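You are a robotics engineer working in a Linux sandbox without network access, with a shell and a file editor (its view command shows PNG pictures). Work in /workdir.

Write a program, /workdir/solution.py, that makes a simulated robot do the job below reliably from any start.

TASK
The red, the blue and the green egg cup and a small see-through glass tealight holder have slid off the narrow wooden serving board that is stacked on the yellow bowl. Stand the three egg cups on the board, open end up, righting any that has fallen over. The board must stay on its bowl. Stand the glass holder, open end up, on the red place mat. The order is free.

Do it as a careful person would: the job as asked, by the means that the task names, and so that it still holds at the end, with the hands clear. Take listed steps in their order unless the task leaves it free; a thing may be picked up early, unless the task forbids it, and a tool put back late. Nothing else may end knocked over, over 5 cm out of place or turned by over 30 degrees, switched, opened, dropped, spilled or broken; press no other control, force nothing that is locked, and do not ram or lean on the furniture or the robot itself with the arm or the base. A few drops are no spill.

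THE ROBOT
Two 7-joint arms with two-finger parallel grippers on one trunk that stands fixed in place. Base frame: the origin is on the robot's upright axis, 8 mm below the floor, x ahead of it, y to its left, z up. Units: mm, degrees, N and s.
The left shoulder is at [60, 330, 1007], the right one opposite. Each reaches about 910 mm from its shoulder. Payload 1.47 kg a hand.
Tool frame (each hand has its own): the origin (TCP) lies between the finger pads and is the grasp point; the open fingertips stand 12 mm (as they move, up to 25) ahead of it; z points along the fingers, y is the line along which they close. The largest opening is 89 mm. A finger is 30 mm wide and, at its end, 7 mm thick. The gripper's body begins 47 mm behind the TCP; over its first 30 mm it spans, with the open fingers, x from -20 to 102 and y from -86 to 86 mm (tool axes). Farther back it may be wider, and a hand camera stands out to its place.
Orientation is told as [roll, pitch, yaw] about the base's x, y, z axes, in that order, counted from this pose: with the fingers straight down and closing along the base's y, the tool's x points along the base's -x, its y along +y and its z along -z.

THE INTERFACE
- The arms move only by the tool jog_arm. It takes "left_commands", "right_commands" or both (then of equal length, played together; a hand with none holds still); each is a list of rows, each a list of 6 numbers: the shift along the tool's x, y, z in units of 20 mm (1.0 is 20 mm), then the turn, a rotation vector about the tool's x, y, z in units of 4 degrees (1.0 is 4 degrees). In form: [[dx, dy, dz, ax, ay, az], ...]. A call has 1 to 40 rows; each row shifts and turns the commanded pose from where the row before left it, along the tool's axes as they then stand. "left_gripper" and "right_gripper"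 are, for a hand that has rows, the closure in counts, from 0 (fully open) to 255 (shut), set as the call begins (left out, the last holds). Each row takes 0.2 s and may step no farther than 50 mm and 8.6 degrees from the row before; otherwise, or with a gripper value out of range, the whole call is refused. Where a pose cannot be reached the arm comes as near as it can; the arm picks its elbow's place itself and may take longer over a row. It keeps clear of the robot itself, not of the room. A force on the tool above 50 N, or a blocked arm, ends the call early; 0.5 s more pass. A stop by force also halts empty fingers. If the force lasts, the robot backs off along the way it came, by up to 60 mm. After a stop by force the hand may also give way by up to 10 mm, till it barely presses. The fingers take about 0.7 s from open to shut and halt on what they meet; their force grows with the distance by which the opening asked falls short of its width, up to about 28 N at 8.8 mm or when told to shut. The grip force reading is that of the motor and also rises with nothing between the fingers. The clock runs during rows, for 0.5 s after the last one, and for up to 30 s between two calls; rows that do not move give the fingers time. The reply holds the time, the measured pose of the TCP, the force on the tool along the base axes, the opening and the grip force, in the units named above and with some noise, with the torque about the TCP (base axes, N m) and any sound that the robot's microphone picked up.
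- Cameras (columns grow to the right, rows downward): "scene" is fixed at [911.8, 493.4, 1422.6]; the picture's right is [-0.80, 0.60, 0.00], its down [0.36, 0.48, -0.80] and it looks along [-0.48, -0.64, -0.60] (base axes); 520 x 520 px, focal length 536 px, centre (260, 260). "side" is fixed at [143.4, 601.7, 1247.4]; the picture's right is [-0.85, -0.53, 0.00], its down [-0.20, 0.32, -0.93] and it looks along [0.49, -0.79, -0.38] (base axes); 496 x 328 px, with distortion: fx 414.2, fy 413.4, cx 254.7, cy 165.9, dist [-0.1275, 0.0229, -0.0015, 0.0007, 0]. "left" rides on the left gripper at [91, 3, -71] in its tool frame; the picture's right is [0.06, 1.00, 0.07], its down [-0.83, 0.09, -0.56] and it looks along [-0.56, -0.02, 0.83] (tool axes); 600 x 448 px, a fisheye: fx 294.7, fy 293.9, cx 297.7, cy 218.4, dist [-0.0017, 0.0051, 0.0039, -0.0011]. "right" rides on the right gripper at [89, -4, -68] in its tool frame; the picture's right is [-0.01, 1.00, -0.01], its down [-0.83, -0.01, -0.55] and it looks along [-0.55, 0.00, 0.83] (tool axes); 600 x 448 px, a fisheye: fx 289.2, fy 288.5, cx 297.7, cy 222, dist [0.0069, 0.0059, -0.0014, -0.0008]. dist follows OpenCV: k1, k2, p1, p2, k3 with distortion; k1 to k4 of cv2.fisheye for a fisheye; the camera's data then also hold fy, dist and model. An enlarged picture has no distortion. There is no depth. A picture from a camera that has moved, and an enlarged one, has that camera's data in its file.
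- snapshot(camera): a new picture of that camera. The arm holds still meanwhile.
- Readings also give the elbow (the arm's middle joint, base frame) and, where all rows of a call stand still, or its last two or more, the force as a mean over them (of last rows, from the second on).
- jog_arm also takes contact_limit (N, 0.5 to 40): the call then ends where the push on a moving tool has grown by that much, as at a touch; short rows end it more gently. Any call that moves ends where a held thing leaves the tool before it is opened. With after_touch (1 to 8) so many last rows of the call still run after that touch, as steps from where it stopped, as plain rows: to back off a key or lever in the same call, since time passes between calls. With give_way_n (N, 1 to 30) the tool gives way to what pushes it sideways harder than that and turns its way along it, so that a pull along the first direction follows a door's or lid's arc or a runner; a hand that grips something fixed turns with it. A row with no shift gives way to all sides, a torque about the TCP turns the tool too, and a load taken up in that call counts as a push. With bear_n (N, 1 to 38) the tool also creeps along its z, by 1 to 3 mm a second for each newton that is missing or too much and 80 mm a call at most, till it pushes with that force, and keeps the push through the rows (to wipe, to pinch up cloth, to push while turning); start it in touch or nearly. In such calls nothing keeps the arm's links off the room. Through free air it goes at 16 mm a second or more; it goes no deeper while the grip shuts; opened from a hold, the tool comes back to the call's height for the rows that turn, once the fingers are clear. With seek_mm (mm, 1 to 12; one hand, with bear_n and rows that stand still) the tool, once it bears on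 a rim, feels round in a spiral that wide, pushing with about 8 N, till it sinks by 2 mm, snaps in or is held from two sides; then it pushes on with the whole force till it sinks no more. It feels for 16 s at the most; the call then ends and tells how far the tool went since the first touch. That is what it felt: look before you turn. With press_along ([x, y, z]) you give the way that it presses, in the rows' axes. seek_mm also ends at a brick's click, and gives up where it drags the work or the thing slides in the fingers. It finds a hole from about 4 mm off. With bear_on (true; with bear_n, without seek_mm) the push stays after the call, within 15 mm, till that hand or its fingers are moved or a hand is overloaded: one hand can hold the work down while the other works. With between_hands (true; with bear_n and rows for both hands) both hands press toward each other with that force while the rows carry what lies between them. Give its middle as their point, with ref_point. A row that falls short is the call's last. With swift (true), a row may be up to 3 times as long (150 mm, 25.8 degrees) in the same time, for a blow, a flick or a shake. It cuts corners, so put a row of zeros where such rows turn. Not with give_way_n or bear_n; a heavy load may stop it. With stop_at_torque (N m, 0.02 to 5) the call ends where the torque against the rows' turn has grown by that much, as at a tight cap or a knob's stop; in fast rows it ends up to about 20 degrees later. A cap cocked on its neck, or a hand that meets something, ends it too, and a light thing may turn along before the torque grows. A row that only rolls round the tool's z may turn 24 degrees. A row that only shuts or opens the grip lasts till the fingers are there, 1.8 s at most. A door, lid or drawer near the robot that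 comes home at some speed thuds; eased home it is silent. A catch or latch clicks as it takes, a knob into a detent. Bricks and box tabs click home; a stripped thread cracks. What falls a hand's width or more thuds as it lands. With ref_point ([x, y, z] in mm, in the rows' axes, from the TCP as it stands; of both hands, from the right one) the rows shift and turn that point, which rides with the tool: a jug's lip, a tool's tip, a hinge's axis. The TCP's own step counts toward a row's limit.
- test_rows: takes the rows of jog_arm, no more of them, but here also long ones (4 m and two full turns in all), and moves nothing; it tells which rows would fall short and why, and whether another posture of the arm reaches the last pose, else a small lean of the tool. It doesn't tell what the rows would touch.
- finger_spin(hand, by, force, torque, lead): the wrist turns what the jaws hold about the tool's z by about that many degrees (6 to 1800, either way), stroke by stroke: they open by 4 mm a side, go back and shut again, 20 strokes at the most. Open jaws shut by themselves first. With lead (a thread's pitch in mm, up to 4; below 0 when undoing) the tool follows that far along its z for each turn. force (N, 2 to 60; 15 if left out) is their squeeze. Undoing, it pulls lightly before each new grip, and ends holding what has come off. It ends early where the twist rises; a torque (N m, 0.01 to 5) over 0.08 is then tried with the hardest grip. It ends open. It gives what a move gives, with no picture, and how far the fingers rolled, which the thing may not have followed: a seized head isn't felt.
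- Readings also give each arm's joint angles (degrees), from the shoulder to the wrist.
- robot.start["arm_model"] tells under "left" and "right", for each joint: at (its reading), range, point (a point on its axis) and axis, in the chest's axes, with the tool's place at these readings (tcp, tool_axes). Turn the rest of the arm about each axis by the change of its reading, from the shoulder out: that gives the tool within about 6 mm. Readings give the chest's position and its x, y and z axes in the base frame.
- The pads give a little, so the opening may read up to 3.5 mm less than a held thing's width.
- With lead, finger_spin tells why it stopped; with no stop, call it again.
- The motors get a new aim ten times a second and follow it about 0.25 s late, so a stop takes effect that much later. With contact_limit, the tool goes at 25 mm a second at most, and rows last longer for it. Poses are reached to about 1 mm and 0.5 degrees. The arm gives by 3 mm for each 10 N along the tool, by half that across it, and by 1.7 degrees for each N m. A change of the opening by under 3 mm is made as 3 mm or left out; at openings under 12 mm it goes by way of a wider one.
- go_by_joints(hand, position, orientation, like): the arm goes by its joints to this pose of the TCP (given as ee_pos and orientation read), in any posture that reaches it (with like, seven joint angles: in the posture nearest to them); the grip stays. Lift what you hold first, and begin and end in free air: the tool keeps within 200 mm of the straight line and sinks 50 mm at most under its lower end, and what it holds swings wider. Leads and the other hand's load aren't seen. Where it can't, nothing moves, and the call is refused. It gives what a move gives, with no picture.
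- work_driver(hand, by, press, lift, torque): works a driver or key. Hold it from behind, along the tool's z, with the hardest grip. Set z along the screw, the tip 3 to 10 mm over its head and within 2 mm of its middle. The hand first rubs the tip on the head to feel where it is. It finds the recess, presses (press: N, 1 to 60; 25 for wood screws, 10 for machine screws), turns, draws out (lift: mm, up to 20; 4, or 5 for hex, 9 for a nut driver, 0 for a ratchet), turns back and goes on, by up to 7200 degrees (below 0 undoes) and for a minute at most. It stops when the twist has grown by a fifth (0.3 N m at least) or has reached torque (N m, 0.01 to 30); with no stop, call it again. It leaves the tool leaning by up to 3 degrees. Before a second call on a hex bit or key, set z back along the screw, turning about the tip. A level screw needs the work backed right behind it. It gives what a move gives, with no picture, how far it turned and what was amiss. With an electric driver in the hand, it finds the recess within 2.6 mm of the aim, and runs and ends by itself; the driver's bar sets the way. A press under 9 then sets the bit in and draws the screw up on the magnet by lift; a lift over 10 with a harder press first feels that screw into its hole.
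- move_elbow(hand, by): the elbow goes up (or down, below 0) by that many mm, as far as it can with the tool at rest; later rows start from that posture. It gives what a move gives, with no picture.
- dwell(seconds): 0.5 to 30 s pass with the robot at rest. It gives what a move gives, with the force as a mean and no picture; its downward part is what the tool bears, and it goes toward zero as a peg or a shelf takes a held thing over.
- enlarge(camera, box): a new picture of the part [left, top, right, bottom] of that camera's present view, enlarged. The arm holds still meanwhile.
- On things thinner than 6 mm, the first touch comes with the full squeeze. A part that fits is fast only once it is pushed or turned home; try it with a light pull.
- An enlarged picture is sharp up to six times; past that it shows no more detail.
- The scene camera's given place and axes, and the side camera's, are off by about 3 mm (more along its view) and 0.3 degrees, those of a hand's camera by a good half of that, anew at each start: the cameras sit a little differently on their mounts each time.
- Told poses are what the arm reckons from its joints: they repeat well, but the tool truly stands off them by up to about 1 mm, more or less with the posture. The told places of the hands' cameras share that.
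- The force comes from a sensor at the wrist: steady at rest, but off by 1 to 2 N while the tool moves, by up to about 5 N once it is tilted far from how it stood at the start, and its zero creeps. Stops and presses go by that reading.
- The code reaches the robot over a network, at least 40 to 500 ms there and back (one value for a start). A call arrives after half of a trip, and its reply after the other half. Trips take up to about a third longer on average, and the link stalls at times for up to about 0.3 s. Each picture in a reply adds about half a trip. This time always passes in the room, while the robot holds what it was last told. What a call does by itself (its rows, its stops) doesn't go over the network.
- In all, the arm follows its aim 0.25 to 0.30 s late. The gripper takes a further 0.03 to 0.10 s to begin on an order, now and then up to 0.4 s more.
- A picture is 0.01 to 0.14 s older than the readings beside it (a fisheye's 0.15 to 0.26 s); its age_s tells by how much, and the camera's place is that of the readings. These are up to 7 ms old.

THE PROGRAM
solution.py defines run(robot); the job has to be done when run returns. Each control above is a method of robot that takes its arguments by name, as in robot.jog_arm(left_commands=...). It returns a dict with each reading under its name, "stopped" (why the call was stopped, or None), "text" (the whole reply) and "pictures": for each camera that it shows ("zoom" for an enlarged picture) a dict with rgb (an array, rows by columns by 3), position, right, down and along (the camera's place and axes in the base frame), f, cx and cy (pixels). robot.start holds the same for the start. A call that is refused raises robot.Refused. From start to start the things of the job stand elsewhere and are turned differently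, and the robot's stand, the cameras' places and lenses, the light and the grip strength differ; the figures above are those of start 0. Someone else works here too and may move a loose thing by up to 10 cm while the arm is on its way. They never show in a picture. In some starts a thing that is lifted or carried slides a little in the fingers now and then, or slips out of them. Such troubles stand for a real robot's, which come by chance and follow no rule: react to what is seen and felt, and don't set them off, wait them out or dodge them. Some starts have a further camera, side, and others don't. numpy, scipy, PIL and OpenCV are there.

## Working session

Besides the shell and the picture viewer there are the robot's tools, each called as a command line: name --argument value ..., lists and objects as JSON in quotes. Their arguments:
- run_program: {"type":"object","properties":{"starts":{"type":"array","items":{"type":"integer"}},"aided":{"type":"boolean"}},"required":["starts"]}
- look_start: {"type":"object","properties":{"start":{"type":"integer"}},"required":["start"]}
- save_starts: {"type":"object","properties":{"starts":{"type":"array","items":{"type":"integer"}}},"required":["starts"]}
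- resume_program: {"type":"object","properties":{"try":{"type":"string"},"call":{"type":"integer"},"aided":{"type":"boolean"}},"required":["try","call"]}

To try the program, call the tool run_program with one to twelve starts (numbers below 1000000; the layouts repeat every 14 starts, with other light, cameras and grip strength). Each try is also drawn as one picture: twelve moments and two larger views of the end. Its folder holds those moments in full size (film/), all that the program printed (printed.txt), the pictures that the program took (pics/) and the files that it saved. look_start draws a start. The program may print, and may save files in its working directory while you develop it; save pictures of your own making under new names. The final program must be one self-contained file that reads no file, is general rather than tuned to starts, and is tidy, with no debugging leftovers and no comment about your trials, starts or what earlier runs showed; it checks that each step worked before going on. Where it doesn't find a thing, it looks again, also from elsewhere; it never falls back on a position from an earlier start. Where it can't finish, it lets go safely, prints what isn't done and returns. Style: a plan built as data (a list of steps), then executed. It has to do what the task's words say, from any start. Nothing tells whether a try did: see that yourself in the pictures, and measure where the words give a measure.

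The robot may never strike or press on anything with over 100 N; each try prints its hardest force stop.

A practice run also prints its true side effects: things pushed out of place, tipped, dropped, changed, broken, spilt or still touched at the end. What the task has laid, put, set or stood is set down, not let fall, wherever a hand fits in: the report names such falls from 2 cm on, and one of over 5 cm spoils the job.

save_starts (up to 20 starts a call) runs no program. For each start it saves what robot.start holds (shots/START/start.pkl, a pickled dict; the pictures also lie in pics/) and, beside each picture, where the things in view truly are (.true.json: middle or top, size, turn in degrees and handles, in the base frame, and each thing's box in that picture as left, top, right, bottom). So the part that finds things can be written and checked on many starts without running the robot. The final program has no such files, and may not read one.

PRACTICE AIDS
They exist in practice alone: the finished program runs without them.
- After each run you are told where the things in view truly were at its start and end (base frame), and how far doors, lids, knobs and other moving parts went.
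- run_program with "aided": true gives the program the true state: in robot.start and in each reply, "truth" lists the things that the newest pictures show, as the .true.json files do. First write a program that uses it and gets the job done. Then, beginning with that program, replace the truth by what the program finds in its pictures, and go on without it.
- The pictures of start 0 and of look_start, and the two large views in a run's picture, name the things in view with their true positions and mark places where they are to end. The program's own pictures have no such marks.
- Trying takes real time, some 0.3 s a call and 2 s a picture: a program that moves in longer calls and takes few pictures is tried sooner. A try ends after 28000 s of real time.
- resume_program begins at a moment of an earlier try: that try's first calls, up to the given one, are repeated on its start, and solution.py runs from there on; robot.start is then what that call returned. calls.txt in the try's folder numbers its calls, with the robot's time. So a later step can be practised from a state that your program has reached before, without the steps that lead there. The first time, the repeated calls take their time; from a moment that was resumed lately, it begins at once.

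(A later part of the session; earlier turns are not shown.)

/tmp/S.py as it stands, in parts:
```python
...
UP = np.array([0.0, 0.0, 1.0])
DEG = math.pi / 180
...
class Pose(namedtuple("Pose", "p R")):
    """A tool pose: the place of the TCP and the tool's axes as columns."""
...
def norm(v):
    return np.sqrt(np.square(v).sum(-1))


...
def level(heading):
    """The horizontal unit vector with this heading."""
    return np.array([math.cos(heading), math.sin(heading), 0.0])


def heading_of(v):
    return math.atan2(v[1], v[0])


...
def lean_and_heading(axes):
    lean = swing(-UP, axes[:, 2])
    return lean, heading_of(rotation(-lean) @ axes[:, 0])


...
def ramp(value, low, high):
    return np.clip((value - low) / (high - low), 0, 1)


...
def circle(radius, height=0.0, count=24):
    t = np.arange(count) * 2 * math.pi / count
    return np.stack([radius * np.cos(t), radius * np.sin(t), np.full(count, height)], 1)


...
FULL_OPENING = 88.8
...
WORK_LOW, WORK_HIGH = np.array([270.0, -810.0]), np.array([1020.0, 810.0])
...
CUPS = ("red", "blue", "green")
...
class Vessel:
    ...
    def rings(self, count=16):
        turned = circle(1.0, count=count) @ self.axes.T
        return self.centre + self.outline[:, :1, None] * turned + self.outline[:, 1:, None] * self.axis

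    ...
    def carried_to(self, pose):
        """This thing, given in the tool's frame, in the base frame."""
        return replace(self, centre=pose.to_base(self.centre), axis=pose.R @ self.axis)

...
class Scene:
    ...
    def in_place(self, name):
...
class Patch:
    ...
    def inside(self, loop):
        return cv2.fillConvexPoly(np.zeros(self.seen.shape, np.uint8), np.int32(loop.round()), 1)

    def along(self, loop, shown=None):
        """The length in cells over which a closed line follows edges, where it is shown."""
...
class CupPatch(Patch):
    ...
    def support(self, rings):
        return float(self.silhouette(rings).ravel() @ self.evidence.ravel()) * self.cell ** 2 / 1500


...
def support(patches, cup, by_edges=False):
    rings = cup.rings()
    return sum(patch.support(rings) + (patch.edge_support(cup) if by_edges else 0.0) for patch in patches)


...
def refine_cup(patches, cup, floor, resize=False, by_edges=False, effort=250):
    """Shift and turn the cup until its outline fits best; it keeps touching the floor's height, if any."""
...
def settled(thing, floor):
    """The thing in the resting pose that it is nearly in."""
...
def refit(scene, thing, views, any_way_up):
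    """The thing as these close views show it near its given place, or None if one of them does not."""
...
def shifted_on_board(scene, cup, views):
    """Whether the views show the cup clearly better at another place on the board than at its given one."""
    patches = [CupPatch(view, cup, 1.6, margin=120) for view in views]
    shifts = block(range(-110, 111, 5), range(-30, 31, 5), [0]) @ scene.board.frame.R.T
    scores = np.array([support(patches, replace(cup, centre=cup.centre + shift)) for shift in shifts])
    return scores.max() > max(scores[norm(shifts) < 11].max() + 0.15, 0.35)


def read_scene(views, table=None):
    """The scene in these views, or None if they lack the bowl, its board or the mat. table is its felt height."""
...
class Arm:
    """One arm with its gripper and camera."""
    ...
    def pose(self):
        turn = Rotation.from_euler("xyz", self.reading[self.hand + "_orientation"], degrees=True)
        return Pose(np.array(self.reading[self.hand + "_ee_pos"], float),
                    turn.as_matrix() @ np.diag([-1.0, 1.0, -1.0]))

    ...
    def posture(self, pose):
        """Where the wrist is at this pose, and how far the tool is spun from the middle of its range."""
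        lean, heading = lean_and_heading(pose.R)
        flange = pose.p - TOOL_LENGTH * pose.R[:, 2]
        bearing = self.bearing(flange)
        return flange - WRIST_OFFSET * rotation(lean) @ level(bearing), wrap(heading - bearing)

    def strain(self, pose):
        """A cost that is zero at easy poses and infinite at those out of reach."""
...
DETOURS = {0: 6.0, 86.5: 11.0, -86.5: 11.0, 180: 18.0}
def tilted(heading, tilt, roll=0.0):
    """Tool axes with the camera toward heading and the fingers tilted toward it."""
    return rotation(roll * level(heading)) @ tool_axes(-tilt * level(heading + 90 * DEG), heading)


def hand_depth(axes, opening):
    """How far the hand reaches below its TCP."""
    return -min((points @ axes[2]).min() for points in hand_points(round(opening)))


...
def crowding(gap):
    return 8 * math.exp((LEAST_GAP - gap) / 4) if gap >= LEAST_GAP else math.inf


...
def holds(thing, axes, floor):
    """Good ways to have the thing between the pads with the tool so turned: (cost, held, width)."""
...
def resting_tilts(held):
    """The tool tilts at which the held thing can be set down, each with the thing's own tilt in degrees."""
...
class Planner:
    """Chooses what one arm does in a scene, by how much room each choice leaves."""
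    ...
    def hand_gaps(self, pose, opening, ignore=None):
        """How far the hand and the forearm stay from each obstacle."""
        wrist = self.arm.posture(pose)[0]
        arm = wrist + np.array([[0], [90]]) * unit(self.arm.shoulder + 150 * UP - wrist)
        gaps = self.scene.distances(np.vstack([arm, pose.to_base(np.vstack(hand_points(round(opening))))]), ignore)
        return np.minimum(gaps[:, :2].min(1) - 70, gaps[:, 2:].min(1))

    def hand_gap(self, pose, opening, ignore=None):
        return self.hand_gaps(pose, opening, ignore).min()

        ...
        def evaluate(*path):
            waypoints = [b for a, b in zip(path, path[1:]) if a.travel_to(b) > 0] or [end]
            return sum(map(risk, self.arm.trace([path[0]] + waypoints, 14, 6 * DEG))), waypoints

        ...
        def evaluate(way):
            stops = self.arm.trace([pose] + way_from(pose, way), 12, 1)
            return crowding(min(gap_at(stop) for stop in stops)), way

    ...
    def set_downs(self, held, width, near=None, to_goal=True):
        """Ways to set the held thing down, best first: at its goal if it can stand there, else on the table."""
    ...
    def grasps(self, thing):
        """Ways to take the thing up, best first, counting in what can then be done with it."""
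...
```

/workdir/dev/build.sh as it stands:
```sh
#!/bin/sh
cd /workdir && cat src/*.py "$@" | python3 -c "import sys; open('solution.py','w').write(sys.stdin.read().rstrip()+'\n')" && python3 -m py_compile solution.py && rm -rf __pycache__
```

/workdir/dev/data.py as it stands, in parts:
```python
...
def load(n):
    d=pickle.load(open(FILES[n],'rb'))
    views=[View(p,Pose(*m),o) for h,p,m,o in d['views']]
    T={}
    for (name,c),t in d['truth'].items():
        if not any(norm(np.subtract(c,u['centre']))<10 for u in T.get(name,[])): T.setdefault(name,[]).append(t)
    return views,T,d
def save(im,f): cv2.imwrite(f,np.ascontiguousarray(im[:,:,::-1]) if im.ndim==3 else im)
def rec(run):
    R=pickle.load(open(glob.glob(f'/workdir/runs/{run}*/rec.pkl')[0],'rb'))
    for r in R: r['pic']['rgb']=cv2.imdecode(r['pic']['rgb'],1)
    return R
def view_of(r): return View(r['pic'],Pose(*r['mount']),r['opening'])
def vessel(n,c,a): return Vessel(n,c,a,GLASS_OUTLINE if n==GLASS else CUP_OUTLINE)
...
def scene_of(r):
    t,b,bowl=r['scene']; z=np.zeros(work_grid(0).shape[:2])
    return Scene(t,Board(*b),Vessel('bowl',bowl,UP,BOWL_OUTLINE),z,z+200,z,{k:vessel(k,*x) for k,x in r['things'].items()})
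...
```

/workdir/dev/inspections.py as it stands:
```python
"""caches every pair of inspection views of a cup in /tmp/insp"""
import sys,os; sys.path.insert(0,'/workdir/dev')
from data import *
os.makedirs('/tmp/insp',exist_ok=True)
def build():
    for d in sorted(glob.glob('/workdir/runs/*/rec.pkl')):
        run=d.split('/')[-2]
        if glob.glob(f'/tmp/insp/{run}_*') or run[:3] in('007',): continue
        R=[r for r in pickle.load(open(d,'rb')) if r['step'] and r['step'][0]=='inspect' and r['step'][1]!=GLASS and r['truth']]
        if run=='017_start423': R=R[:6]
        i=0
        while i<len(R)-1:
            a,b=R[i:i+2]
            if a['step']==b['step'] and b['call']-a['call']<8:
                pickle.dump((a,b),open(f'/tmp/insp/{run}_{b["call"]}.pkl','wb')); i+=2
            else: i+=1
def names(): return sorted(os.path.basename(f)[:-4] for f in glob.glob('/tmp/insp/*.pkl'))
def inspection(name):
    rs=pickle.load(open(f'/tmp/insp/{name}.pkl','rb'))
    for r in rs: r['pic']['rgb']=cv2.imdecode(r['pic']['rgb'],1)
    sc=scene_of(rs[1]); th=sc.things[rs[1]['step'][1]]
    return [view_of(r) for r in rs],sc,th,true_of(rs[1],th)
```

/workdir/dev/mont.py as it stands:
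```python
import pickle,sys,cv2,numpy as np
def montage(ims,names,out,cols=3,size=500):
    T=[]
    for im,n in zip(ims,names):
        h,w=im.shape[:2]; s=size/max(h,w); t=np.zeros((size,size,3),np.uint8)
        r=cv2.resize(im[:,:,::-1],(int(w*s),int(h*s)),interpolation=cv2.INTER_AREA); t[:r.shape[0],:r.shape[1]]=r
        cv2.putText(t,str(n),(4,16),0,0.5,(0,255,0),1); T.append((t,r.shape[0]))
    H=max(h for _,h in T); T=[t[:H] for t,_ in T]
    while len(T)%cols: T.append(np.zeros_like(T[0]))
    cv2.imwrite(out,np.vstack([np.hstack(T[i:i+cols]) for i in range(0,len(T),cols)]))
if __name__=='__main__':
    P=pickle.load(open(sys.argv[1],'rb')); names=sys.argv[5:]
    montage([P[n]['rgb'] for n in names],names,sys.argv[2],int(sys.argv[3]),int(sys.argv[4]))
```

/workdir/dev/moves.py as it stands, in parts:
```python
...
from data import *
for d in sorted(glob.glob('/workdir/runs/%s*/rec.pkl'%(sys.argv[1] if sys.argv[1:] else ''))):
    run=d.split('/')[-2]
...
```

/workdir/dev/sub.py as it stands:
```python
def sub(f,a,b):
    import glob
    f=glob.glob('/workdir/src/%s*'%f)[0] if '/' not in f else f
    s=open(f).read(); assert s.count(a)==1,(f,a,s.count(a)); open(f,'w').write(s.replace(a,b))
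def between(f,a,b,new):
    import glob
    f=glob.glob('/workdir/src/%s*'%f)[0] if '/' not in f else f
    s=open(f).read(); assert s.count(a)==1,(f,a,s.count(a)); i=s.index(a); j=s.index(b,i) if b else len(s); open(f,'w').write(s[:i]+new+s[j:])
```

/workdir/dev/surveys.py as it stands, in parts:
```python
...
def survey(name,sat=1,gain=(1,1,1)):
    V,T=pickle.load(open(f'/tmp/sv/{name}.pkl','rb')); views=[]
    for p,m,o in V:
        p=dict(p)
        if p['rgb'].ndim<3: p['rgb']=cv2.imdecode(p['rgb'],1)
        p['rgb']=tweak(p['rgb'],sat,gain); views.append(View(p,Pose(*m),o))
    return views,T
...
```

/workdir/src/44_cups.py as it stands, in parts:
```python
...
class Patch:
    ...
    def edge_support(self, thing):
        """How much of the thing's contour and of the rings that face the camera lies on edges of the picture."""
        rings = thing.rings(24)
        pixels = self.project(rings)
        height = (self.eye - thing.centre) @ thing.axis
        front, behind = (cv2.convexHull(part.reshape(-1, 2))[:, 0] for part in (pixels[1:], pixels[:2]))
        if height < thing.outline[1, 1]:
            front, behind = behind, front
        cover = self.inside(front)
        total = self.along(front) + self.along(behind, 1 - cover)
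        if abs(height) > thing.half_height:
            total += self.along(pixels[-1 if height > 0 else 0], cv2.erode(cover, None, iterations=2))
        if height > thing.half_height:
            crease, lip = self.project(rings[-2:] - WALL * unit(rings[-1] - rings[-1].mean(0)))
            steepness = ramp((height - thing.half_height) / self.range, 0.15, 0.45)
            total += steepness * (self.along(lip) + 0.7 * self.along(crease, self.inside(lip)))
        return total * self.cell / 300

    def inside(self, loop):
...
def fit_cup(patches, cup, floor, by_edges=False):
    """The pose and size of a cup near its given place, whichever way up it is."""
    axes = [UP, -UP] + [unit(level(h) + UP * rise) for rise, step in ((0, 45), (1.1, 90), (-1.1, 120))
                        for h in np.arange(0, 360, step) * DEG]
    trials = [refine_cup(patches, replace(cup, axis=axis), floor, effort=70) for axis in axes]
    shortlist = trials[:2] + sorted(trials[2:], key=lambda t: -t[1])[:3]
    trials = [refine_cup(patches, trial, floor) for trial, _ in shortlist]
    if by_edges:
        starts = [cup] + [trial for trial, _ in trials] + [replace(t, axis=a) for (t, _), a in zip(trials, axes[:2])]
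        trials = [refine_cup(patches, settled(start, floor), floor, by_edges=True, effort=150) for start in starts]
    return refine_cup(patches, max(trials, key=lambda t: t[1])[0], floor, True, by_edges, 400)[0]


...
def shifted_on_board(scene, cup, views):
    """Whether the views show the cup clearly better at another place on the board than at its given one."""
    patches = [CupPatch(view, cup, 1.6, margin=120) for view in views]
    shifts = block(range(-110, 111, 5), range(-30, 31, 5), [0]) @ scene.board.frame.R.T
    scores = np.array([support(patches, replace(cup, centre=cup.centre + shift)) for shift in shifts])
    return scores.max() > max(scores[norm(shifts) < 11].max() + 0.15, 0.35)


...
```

```bash
cd /workdir && PYTHONPATH=dev python3 - <<'EOF'
from sub import *
sub('44','''        trials = [refine_cup(patches, settled(start, floor), floor, by_edges=True, effort=150) for start in starts]
''','''        trials = [refine_cup(patches, settled(start, floor), floor, True, True, 200) for start in starts]
        # The lines inside an open end always find some edges by chance.
        trials = [(trial, score - 0.18 * sum(patch.looks_into(trial) * patch.openness for patch in patches))
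                  for trial, score in trials]
''')
sub('44','''            steepness = ramp((height - thing.half_height) / self.range, 0.15, 0.45)
            total += steepness * (self.along(lip) + 0.7 * self.along(crease, self.inside(lip)))
        return total * self.cell / 300
''','''            total += self.looks_into(thing) * (self.along(lip) + 0.7 * self.along(crease, self.inside(lip)))
        return total * self.cell / 300

    def looks_into(self, thing):
        """How well the camera sees into the thing's open end, from 0 to 1."""
        return ramp(((self.eye - thing.centre) @ thing.axis - thing.half_height) / self.range, 0.15, 0.45)
''')
EOF
cat > dev/eval_insp.py <<'EOF'
import sys; sys.path.insert(0,'/workdir/dev')
from inspections import *
from multiprocessing import Pool
def one(name):
    views,sc,th,t=inspection(name); t0=time.process_time()
    c=refit(sc,th,views,True)
    return name,th.name,t['tilt'],c and c.tilt/DEG,c and norm(c.centre-t['centre']),time.process_time()-t0
if __name__=='__main__':
    build(); res=Pool(2).map(one,[n for n in names() if not sys.argv[1:] or n.startswith(tuple(sys.argv[1:]))])
    for r in res:
        if r[3] is None or abs(r[2]-r[3])>6 or r[4]>5: print(r)
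    print(len(res),Counter(round(r[2]/45)*45 for r in res),'err',np.percentile([r[4] for r in res if r[4]],[50,95,100]),'cpu',max(r[5] for r in res))
EOF
python3 dev/eval_insp.py
cat > /tmp/replay436.py <<'EOF'
import sys; sys.path.insert(0,'/workdir/dev')
from surveys import *
build()
np.set_printoptions(precision=0,suppress=True,linewidth=200,floatmode='fixed')
R=rec('018_start436'); r=[r for r in R if r['call']==160][0]
if not os.path.exists('/tmp/sc436.pkl'):
    views,T=survey('018_start436_1'); sc=read_scene(views,740.3)
    sc.things.update({k:vessel(k,*x) for k,x in r['things'].items()}); pickle.dump(sc,open('/tmp/sc436.pkl','wb'))
sc=pickle.load(open('/tmp/sc436.pkl','rb'))
arm=Arm(types.SimpleNamespace(start=pickle.load(open('/workdir/shots/2/start.pkl','rb'))),'left')
def desc(pl,g):
    lean,h=lean_and_heading(g.pose.R); R=g.pose.R
    return 'h%.0f t%.0f r%.0f spin%.0f gap%.1f op%.0f strain%.1f'%(h/DEG,math.atan2(R[2,0],-R[2,2])/DEG,math.asin(R[2,1])/DEG,pl.arm.posture(g.pose)[1]/DEG,pl.hand_gap(g.pose,g.opening,pl.name),g.opening-g.width,pl.arm.strain(g.pose))
pl=Planner(sc,arm,'red'); print(heading_of(sc.things['red'].axis)/DEG,pl.free_spots)
for c,g in itertools.islice(pl.grasps(sc.things['red']),8):
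    c2,p=next(pl.set_downs(g.held,g.width)); print('%.1f'%c,desc(pl,g),g.held.centre,'END' if abs(g.held.axis[1])>.7 else '','=> %.1f'%c2,desc(pl,p),p.held.carried_to(p.pose).centre)
EOF
python3 /tmp/replay436.py
```

```text
168 Counter({0: 113, 90: 46, 180: 5, 45: 4}) err [1.9 3.6 4.4] cpu 4.343818717999966
-71.19540233599072 [array([585., 300., 740.]), array([555., 630., 740.])]
11.2 h19 t0 r0 spin22 gap58.1 op19 strain0.0 [ 0.  0. 14.] END => 11.0 h3 t0 r0 spin7 gap55.0 op19 strain0.0 [585. 300. 762.]
11.2 h19 t-10 r-0 spin20 gap57.7 op19 strain0.0 [ 0.  0. 14.] END => 11.0 h3 t0 r0 spin7 gap55.0 op19 strain0.0 [585. 300. 762.]
11.2 h19 t10 r0 spin24 gap55.0 op19 strain0.0 [ 0.  0. 14.] END => 11.0 h3 t0 r0 spin7 gap55.0 op19 strain0.0 [585. 300. 762.]
11.3 h19 t-20 r-0 spin19 gap42.7 op19 strain0.0 [ 0.  0. 14.] END => 11.0 h3 t0 r0 spin7 gap55.0 op19 strain0.0 [585. 300. 762.]
11.3 h19 t20 r0 spin26 gap51.3 op19 strain0.0 [ 0.  0. 14.] END => 11.0 h3 t0 r0 spin7 gap55.0 op19 strain0.0 [585. 300. 762.]
11.5 h19 t-28 r-0 spin18 gap34.8 op19 strain0.0 [ 2.  0. 14.] END => 11.0 h3 t0 r0 spin7 gap55.0 op19 strain0.0 [585. 300. 762.]
11.5 h19 t0 r0 spin22 gap57.0 op19 strain0.0 [ 4.  0. 10.] END => 11.0 h3 t0 r0 spin7 gap54.9 op19 strain0.0 [585. 300. 762.]
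11.6 h19 t-10 r-0 spin20 gap54.3 op19 strain0.0 [-6.  0. 12.] END => 11.0 h3 t0 r0 spin6 gap54.9 op19 strain0.0 [585. 300. 762.]
```

```bash
cd /workdir && cat >> /tmp/replay436.py <<'EOF'
print()
n=0
for c,g in pl.grasps(sc.things['red']):
    if abs(g.held.axis[1])>.7 or not any(l==0 for _,l in resting_tilts(g.held)): continue
    c2,p=next(pl.set_downs(g.held,g.width)); print('%.1f'%c,desc(pl,g),g.held.centre,'=> %.1f'%c2,desc(pl,p),p.held.carried_to(p.pose).centre); n+=1
    if n>7: break
th=sc.things['red']
for t in (-35,-28,-20,52,60,65,69):
    ax=tilted(heading_of(th.axis),t*DEG)
    for c,h,w in holds(th,ax,sc.table):
        pose=Pose(th.centre-ax@h.centre,ax); print(t,'%.1f'%c,h.centre,pl.hand_gaps(pose,w+19,'red'),'strain %.1f'%arm.strain(pose),'out %.1f'%next(pl.set_downs(h,w),(99,))[0])
im=np.uint8(np.clip(sc.clutter*1.5,0,255)); im=np.dstack([im,im,np.uint8(sc.top>0)*80]); 
for t in [sc.bowl,*sc.things.values()]: cv2.circle(im,tuple(np.int32((t.centre[:2]-WORK_LOW)/6)[::-1].tolist()),int(t.radius/6),(255,0,0),1)
save(cv2.resize(im[::-1,::-1],None,fx=3,fy=3,interpolation=0),'/workdir/view/a.png')
EOF
python3 /tmp/replay436.py | tail -n +10
```

```text
16.9 h-61 t-20 r24 spin-57 gap4.7 op19 strain0.3 [-6.  0. 24.] => 3.3 h-42 t72 r0 spin-29 gap13.6 op19 strain0.0 [633.  74. 848.]
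18.5 h-87 t-10 r24 spin-81 gap2.3 op19 strain0.1 [-10.   0.  26.] => 3.1 h-87 t71 r0 spin-87 gap18.2 op19 strain0.1 [633.  74. 848.]
19.4 h-61 t-20 r24 spin-57 gap3.2 op19 strain0.4 [-8.  0. 26.] => 3.1 h-42 t72 r0 spin-29 gap15.8 op19 strain0.0 [633.  74. 848.]
20.5 h-61 t-20 r24 spin-56 gap3.0 op19 strain0.4 [-12.   0.  26.] => 3.1 h-87 t72 r0 spin-87 gap19.4 op19 strain0.1 [633.  74. 848.]
22.0 h-63 t-28 r24 spin-56 gap5.0 op19 strain0.8 [-4.  0. 26.] => 3.0 h-42 t64 r0 spin-28 gap13.6 op19 strain0.0 [633.  74. 848.]
22.8 h107 t52 r24 spin131 gap13.5 op19 strain0.8 [-24.   0.   2.] => 11.8 h-87 t46 r0 spin-101 gap64.3 op19 strain0.3 [585. 300. 761.]
23.0 h-63 t-28 r24 spin-56 gap4.0 op19 strain0.9 [-6.  0. 28.] => 2.8 h-57 t64 r0 spin-50 gap16.3 op19 strain0.0 [633.  74. 848.]
-35 2.1 [-12.   0.  26.] [ 62.   1.  25. 144. 101. 478.] strain 0.0 out 2.3
-35 3.4 [-20.   0.  26.] [ 56.  -2.  27. 136.  93. 471.] strain 0.0 out 2.4
-35 1.5 [-8.  0. 22.] [ 66.  -0.  27. 148. 105. 483.] strain 0.0 out 2.5
-28 1.4 [-10.   0.  20.] [ 74.  -2.  31. 158. 107. 500.] strain 0.0 out 2.7
-28 2.4 [-18.   0.  22.] [ 71.   0.  27. 151. 100. 493.] strain 0.0 out 2.5
-28 1.9 [-14.   0.  24.] [ 72.  -2.  26. 153. 101. 495.] strain 0.0 out 2.5
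-20 1.7 [-16.   0.  18.] [ 75.  -2.  36. 156. 103. 503.] strain 0.0 out 2.8
-20 1.2 [-12.   0.  18.] [ 77.  -3.  40. 159. 106. 507.] strain 0.0 out 2.9
-20 1.9 [-16.   0.  22.] [ 75.  -1.  36. 154. 101. 502.] strain 0.0 out 2.8
52 2.7 [ 6.  0. 32.] [ 40. 132. 187. 316. 265. 653.] strain 0.2 out 12.0
52 1.8 [-12.   0.   4.] [ 36. 104. 155. 285. 234. 621.] strain 0.2 out 12.0
52 3.8 [14.  0. 32.] [ 35. 139. 192. 322. 271. 658.] strain 0.2 out 12.0
60 4.0 [12.  0. 34.] [ 13. 140. 194. 324. 272. 660.] strain 0.2 out 12.3
60 1.7 [-12.   0.   0.] [ 13. 101. 153. 283. 232. 619.] strain 0.2 out 12.2
60 2.8 [ 4.  0. 34.] [ 17. 134. 190. 318. 267. 656.] strain 0.2 out 12.3
65 1.6 [-10.   0.   0.] [ -2. 103. 155. 285. 234. 622.] strain 0.2 out 12.4
65 3.2 [ 2.  0. 36.] [  5. 135. 192. 320. 268. 658.] strain 0.2 out 12.5
65 5.5 [12.  0. 38.] [  0. 144. 198. 328. 276. 664.] strain 0.2 out 12.7
69 1.7 [-10.   0.   0.] [-13. 103. 156. 286. 234. 623.] strain 0.2 out 12.6
69 3.0 [ 2.  0. 36.] [ -6. 137. 193. 321. 270. 659.] strain 0.2 out 12.6
69 3.9 [ 8.  0. 36.] [ -9. 141. 195. 325. 273. 662.] strain 0.2 out 12.7
```

View /workdir/view/a.png

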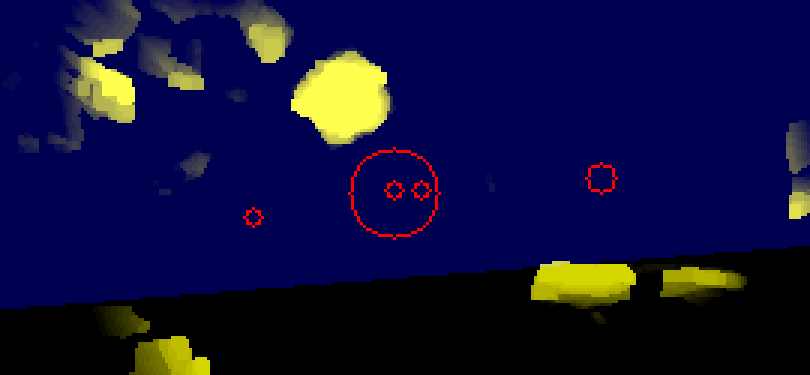

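```bash
cd /workdir && PYTHONPATH=dev python3 - <<'EOF'
from sub import *
between('60','    def set_downs(','        def evaluate(pose):\n            others','''    @lru_cache(maxsize=256)
    def righting_cost(self, place, degrees):
        """How awkward it is to take a thing from its open end when it lies at this place with that heading."""
        heading = degrees * DEG
        tcp = np.array(place) + 18 * level(heading) + 36 * UP
        poses = Pose(tcp, tilted(heading, -25 * DEG)), Pose(tcp, tilted(heading + math.pi, 65 * DEG))
        return min(12.0, *(3 * self.arm.strain(pose) + crowding(self.hand_gap(pose, FULL_OPENING, self.name) / 2 - 4)
                           for pose in poses))

    def detour_cost(self, place, axis):
        """What it adds to leave the thing on the table in this way; leaving it as it was gains nothing."""
        before = self.scene.things[self.name]
        cost = 8.0 * (norm((before.centre - place)[:2]) < 40 and before.axis @ axis > 0.9)
        return cost + (self.righting_cost(tuple(place), round(heading_of(axis) / DEG)) if abs(axis[2]) < 0.5 else 0.0)

    def set_downs(self, held, width, near=None, to_goal=True):
        """Ways to set the held thing down, best first: at its goal if it can stand there, else on the table."""
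        options = []
        for tilt, lean in resting_tilts(held):
            height = -held.carried_to(Pose(np.zeros(3), tilted(0.0, tilt))).rings(32)[..., 2].min()
            shortfall = max(0.0, hand_depth(tilted(0.0, tilt), width) + 2 - height)
            if shortfall > 12:
                continue
            for heading in self.scene.board.heading + np.arange(0, 360, 15) * DEG:
                axes = tilted(heading, tilt)
                places = [(spot, DETOURS[lean] + 0.5 * i + self.detour_cost(spot, axes @ held.axis))
                          for i, spot in enumerate(self.free_spots)]
                for place, cost in places + (self.goals if to_goal and lean == 0 else []):
                    pose = Pose(place - (axes @ held.centre) * (1, 1, 0) + (height + 1.05 * shortfall) * UP, axes)
                    cost += self.arm.strain(pose) + 0.5 * (tilt / (45 * DEG)) ** 2 + 1.5 * shortfall
                    if near is not None and cost < math.inf:
                        cost += 0.15 * abs(self.arm.posture(pose)[1] - self.arm.posture(near)[1])
                    options.append((cost, (pose,)))

''')
EOF
python3 /tmp/replay436.py | head -5; time python3 dev/eval_plan.py 0 2 4 6 10 11 12 15 | grep red | cut -c1-170
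```

```text
-71.19540233599072 [array([585., 300., 740.]), array([555., 630., 740.])]
11.5 h19 t0 r0 spin22 gap58.1 op19 strain0.0 [ 0.  0. 14.] END => 11.3 h-72 t0 r0 spin-68 gap30.0 op19 strain0.1 [585. 300. 762.]
11.5 h19 t-10 r-0 spin20 gap57.7 op19 strain0.0 [ 0.  0. 14.] END => 11.3 h-72 t0 r0 spin-68 gap30.0 op19 strain0.1 [585. 300. 762.]
11.5 h19 t10 r0 spin24 gap55.0 op19 strain0.0 [ 0.  0. 14.] END => 11.3 h-72 t0 r0 spin-68 gap30.0 op19 strain0.1 [585. 300. 762.]
11.6 h19 t-20 r-0 spin19 gap42.7 op19 strain0.0 [ 0.  0. 14.] END => 11.3 h-72 t0 r0 spin-68 gap30.0 op19 strain0.1 [585. 300. 762.]
0 red 86>90 c19.7 h50 t-10 r12 spin68 gap4.6 op19 [-6. 16.] END => c11.4 h-79 t0 r0 spin-73 gap53.5 op19 [645. 270. 780.] 90 3 3s
0 red 90>0 c5.0 h11 t52 r0 spin26 gap86.0 op19 [ 2. 22.] w44 => c2.6 h71 t-38 r0 spin86 gap14.2 op19 [634.  11. 866.] 180 2 2s
2 red 180>87 c15.0 h50 t-35 r-0 spin48 gap35.0 op19 [ 6. 24.] w38 => c12.2 h3 t59 r0 spin8 gap87.5 op19 [570. 315. 760.] 74 2 1s
2 red 87>0 c4.4 h3 t-20 r0 spin4 gap61.7 op19 [-10.  18.] w44 => c3.1 h-72 t66 r0 spin-68 gap15.6 op19 [635.  70. 848.] 178 2 3s
4 red 86>0 c5.3 h-139 t-20 r-0 spin-132 gap36.2 op19 [-10.  18.] w44 => c3.1 h-89 t66 r0 spin-88 gap15.6 op19 [626.  81. 864.] 178 2 3s
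6 red 38>0 c8.6 h-48 t10 r-24 spin-53 gap7.8 op19 [ 6. 32.] w44 => c0.5 h-128 t-27 r-0 spin-89 gap25.1 op19 [647.  17. 849.] 193 2 5s
10 red 86>0 c4.4 h87 t-35 r-0 spin88 gap50.2 op19 [-12.  26.] w44 => c2.1 h-91 t51 r0 spin-72 gap11.9 op19 [685. -90. 867.] 190 5 6s
11 red 86>90 c17.8 h-59 t69 r0 spin-59 gap12.1 op19 [ 4. 26.] END => c11.2 h-90 t0 r0 spin-86 gap33.3 op19 [630. 285. 781.] 78 3 5s
11 red 90>0 c5.0 h-0 t52 r0 spin7 gap67.5 op19 [ 2. 22.] w44 => c2.7 h75 t-38 r-0 spin84 gap14.4 op19 [678.  71. 867.] 180 2 3s
12 red 180>87 c21.7 h-100 t69 r0 spin-98 gap5.9 op19 [ 0. 14.] w43 => c11.5 h-100 t-25 r-0 spin-93 gap100.6 op19 [570. 375. 777.] 63 3 3s
12 red 87>0 c4.5 h80 t-20 r0 spin65 gap102.7 op19 [-10.  18.] w44 => c3.3 h-85 t67 r0 spin-77 gap15.6 op19 [609.  23. 865.] 178 2 4s
15 red 86>0 c4.7 h-61 t65 r0 spin-79 gap29.0 op19 [ 0. 24.] w44 => c1.8 h-73 t-21 r-0 spin-46 gap19.0 op19 [602. 125. 861.] 184 2 4s
real	1m33.531s
user	1m28.814s
sys	0m1.197s
```

```bash
cd /workdir && cat > dev/eval_board.py <<'EOF'
"""pretend the scene had each placed cup elsewhere: is that noticed? and is the true place accepted?"""
import sys; sys.path.insert(0,'/workdir/dev')
from data import *
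from multiprocessing import Pool
def one(d):
    run=d.split('/')[-2]; R=pickle.load(open(d,'rb')); out=[]
    for a,b in zip(R,R[1:]):
        if a['step'][0]=='put' and b['step']==a['step'] and a['pic'].get('model')=='fisheye':
            for r in (a,b): r['pic']['rgb']=cv2.imdecode(r['pic']['rgb'],1)
            sc=scene_of(a); V=[view_of(a),view_of(b)]
            for n in CUPS:
                if n!=a['held'][0] and sc.in_place(n):
                    c=sc.things[n]; al=level(sc.board.heading)
                    out.append('%s %-5s '%(run,n)+' '.join('%d:%s'%(s,'X' if shifted_on_board(sc,replace(c,centre=c.centre+s*al),V) else '.') for s in (-90,-55,-30,-7,0,7,30,55,90)))
    return out
if __name__=='__main__':
    for o in Pool(2).map(one,sorted(glob.glob('/workdir/runs/%s*/rec.pkl'%sys.argv[1]))): print(*o,sep='\n')
EOF
python3 dev/eval_board.py 018
```

```text
multiprocessing.pool.RemoteTraceback: 
"""
Traceback (most recent call last):
  File "/workdir/dev/eval_board.py", line 8, in one
    if a['step'][0]=='put' and b['step']==a['step'] and a['pic'].get('model')=='fisheye':
       ~~~~~~~~~^^^
TypeError: 'NoneType' object is not subscriptable
"""

The above exception was the direct cause of the following exception:

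Traceback (most recent call last):
  File "/workdir/dev/eval_board.py", line 17, in <module>
    for o in Pool(2).map(one,sorted(glob.glob('/workdir/runs/%s*/rec.pkl'%sys.argv[1]))): print(*o,sep='\n')
             ~~~~~~~~~~~^^^^^^^^^^^^^^^^^^^^^^^^^^^^^^^^^^^^^^^^^^^^^^^^^^^^^^^^^^^^^^^^
TypeError: 'NoneType' object is not subscriptable
```

```bash
cd /workdir && sed -i "s/if a\['step'\]\[0\]=='put'/if a['step'] and a['step'][0]=='put'/" dev/eval_board.py && time python3 dev/eval_board.py 018
```

```text
018_start421 blue  -90:X -55:X -30:X -7:. 0:. 7:. 30:X 55:X 90:X
018_start421 blue  -90:X -55:X -30:X -7:. 0:. 7:. 30:X 55:X 90:X
018_start421 green -90:X -55:X -30:X -7:. 0:. 7:. 30:X 55:X 90:X
018_start423 blue  -90:X -55:X -30:X -7:. 0:. 7:. 30:X 55:X 90:X
018_start423 blue  -90:X -55:X -30:X -7:. 0:. 7:. 30:X 55:X 90:X
018_start423 green -90:. -55:X -30:X -7:. 0:. 7:. 30:. 55:. 90:.
018_start434 blue  -90:X -55:X -30:X -7:. 0:. 7:. 30:X 55:X 90:X
018_start434 blue  -90:X -55:X -30:X -7:. 0:. 7:. 30:X 55:X 90:X
018_start434 green -90:X -55:X -30:X -7:. 0:. 7:. 30:X 55:X 90:X
018_start436 green -90:. -55:. -30:X -7:. 0:. 7:. 30:. 55:. 90:.
018_start436 blue  -90:X -55:X -30:X -7:. 0:. 7:. 30:X 55:X 90:X
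018_start436 green -90:X -55:X -30:X -7:. 0:. 7:. 30:X 55:X 90:X
018_start436 blue  -90:X -55:X -30:X -7:. 0:. 7:. 30:X 55:X 90:X
018_start436 green -90:X -55:X -30:X -7:. 0:. 7:. 30:X 55:X 90:X
018_start437 blue  -90:X -55:X -30:X -7:. 0:. 7:. 30:X 55:X 90:X
018_start437 blue  -90:X -55:X -30:X -7:. 0:. 7:. 30:X 55:X 90:X
018_start437 green -90:. -55:X -30:X -7:. 0:. 7:. 30:. 55:. 90:.
018_start438 green -90:X -55:X -30:X -7:. 0:. 7:. 30:X 55:X 90:X
018_start438 blue  -90:. -55:. -30:. -7:. 0:. 7:. 30:. 55:. 90:X
018_start438 green -90:X -55:X -30:X -7:. 0:. 7:. 30:X 55:X 90:X
018_start440 red   -90:X -55:X -30:X -7:. 0:. 7:. 30:X 55:X 90:X
018_start440 red   -90:. -55:X -30:X -7:. 0:. 7:. 30:X 55:X 90:X
018_start440 green -90:. -55:. -30:. -7:. 0:. 7:. 30:. 55:. 90:.
018_start443 red   -90:X -55:X -30:X -7:. 0:. 7:. 30:X 55:X 90:X
018_start443 red   -90:X -55:X -30:X -7:. 0:. 7:. 30:X 55:X 90:X
018_start443 green -90:X -55:X -30:X -7:. 0:. 7:. 30:X 55:. 90:.
real	0m28.047s
user	0m46.914s
sys	0m0.701s
```

```bash
cd /workdir && PYTHONPATH=dev python3 - <<'EOF'
from sub import *
sub('44','''    scores = np.array([support(patches, replace(cup, centre=cup.centre + shift)) for shift in shifts])
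    return scores.max() > max(scores[norm(shifts) < 11].max() + 0.15, 0.35)
''','''    scores = np.array([sum(max(patch.support(cup.rings() + shift), 0) for patch in patches) for shift in shifts])
    return scores.max() > max(scores[norm(shifts) < 11].max() + 0.15, 0.3)
''')
EOF
python3 dev/eval_board.py 018 | grep -v -- "-90:X -55:X -30:X -7:. 0:. 7:. 30:X 55:X 90:X"; dev/build.sh dev/debug.py
```

```text
018_start438 blue  -90:. -55:. -30:. -7:. 0:. 7:. 30:X 55:X 90:X
018_start440 green -90:. -55:. -30:. -7:. 0:. 7:. 30:X 55:X 90:X
```

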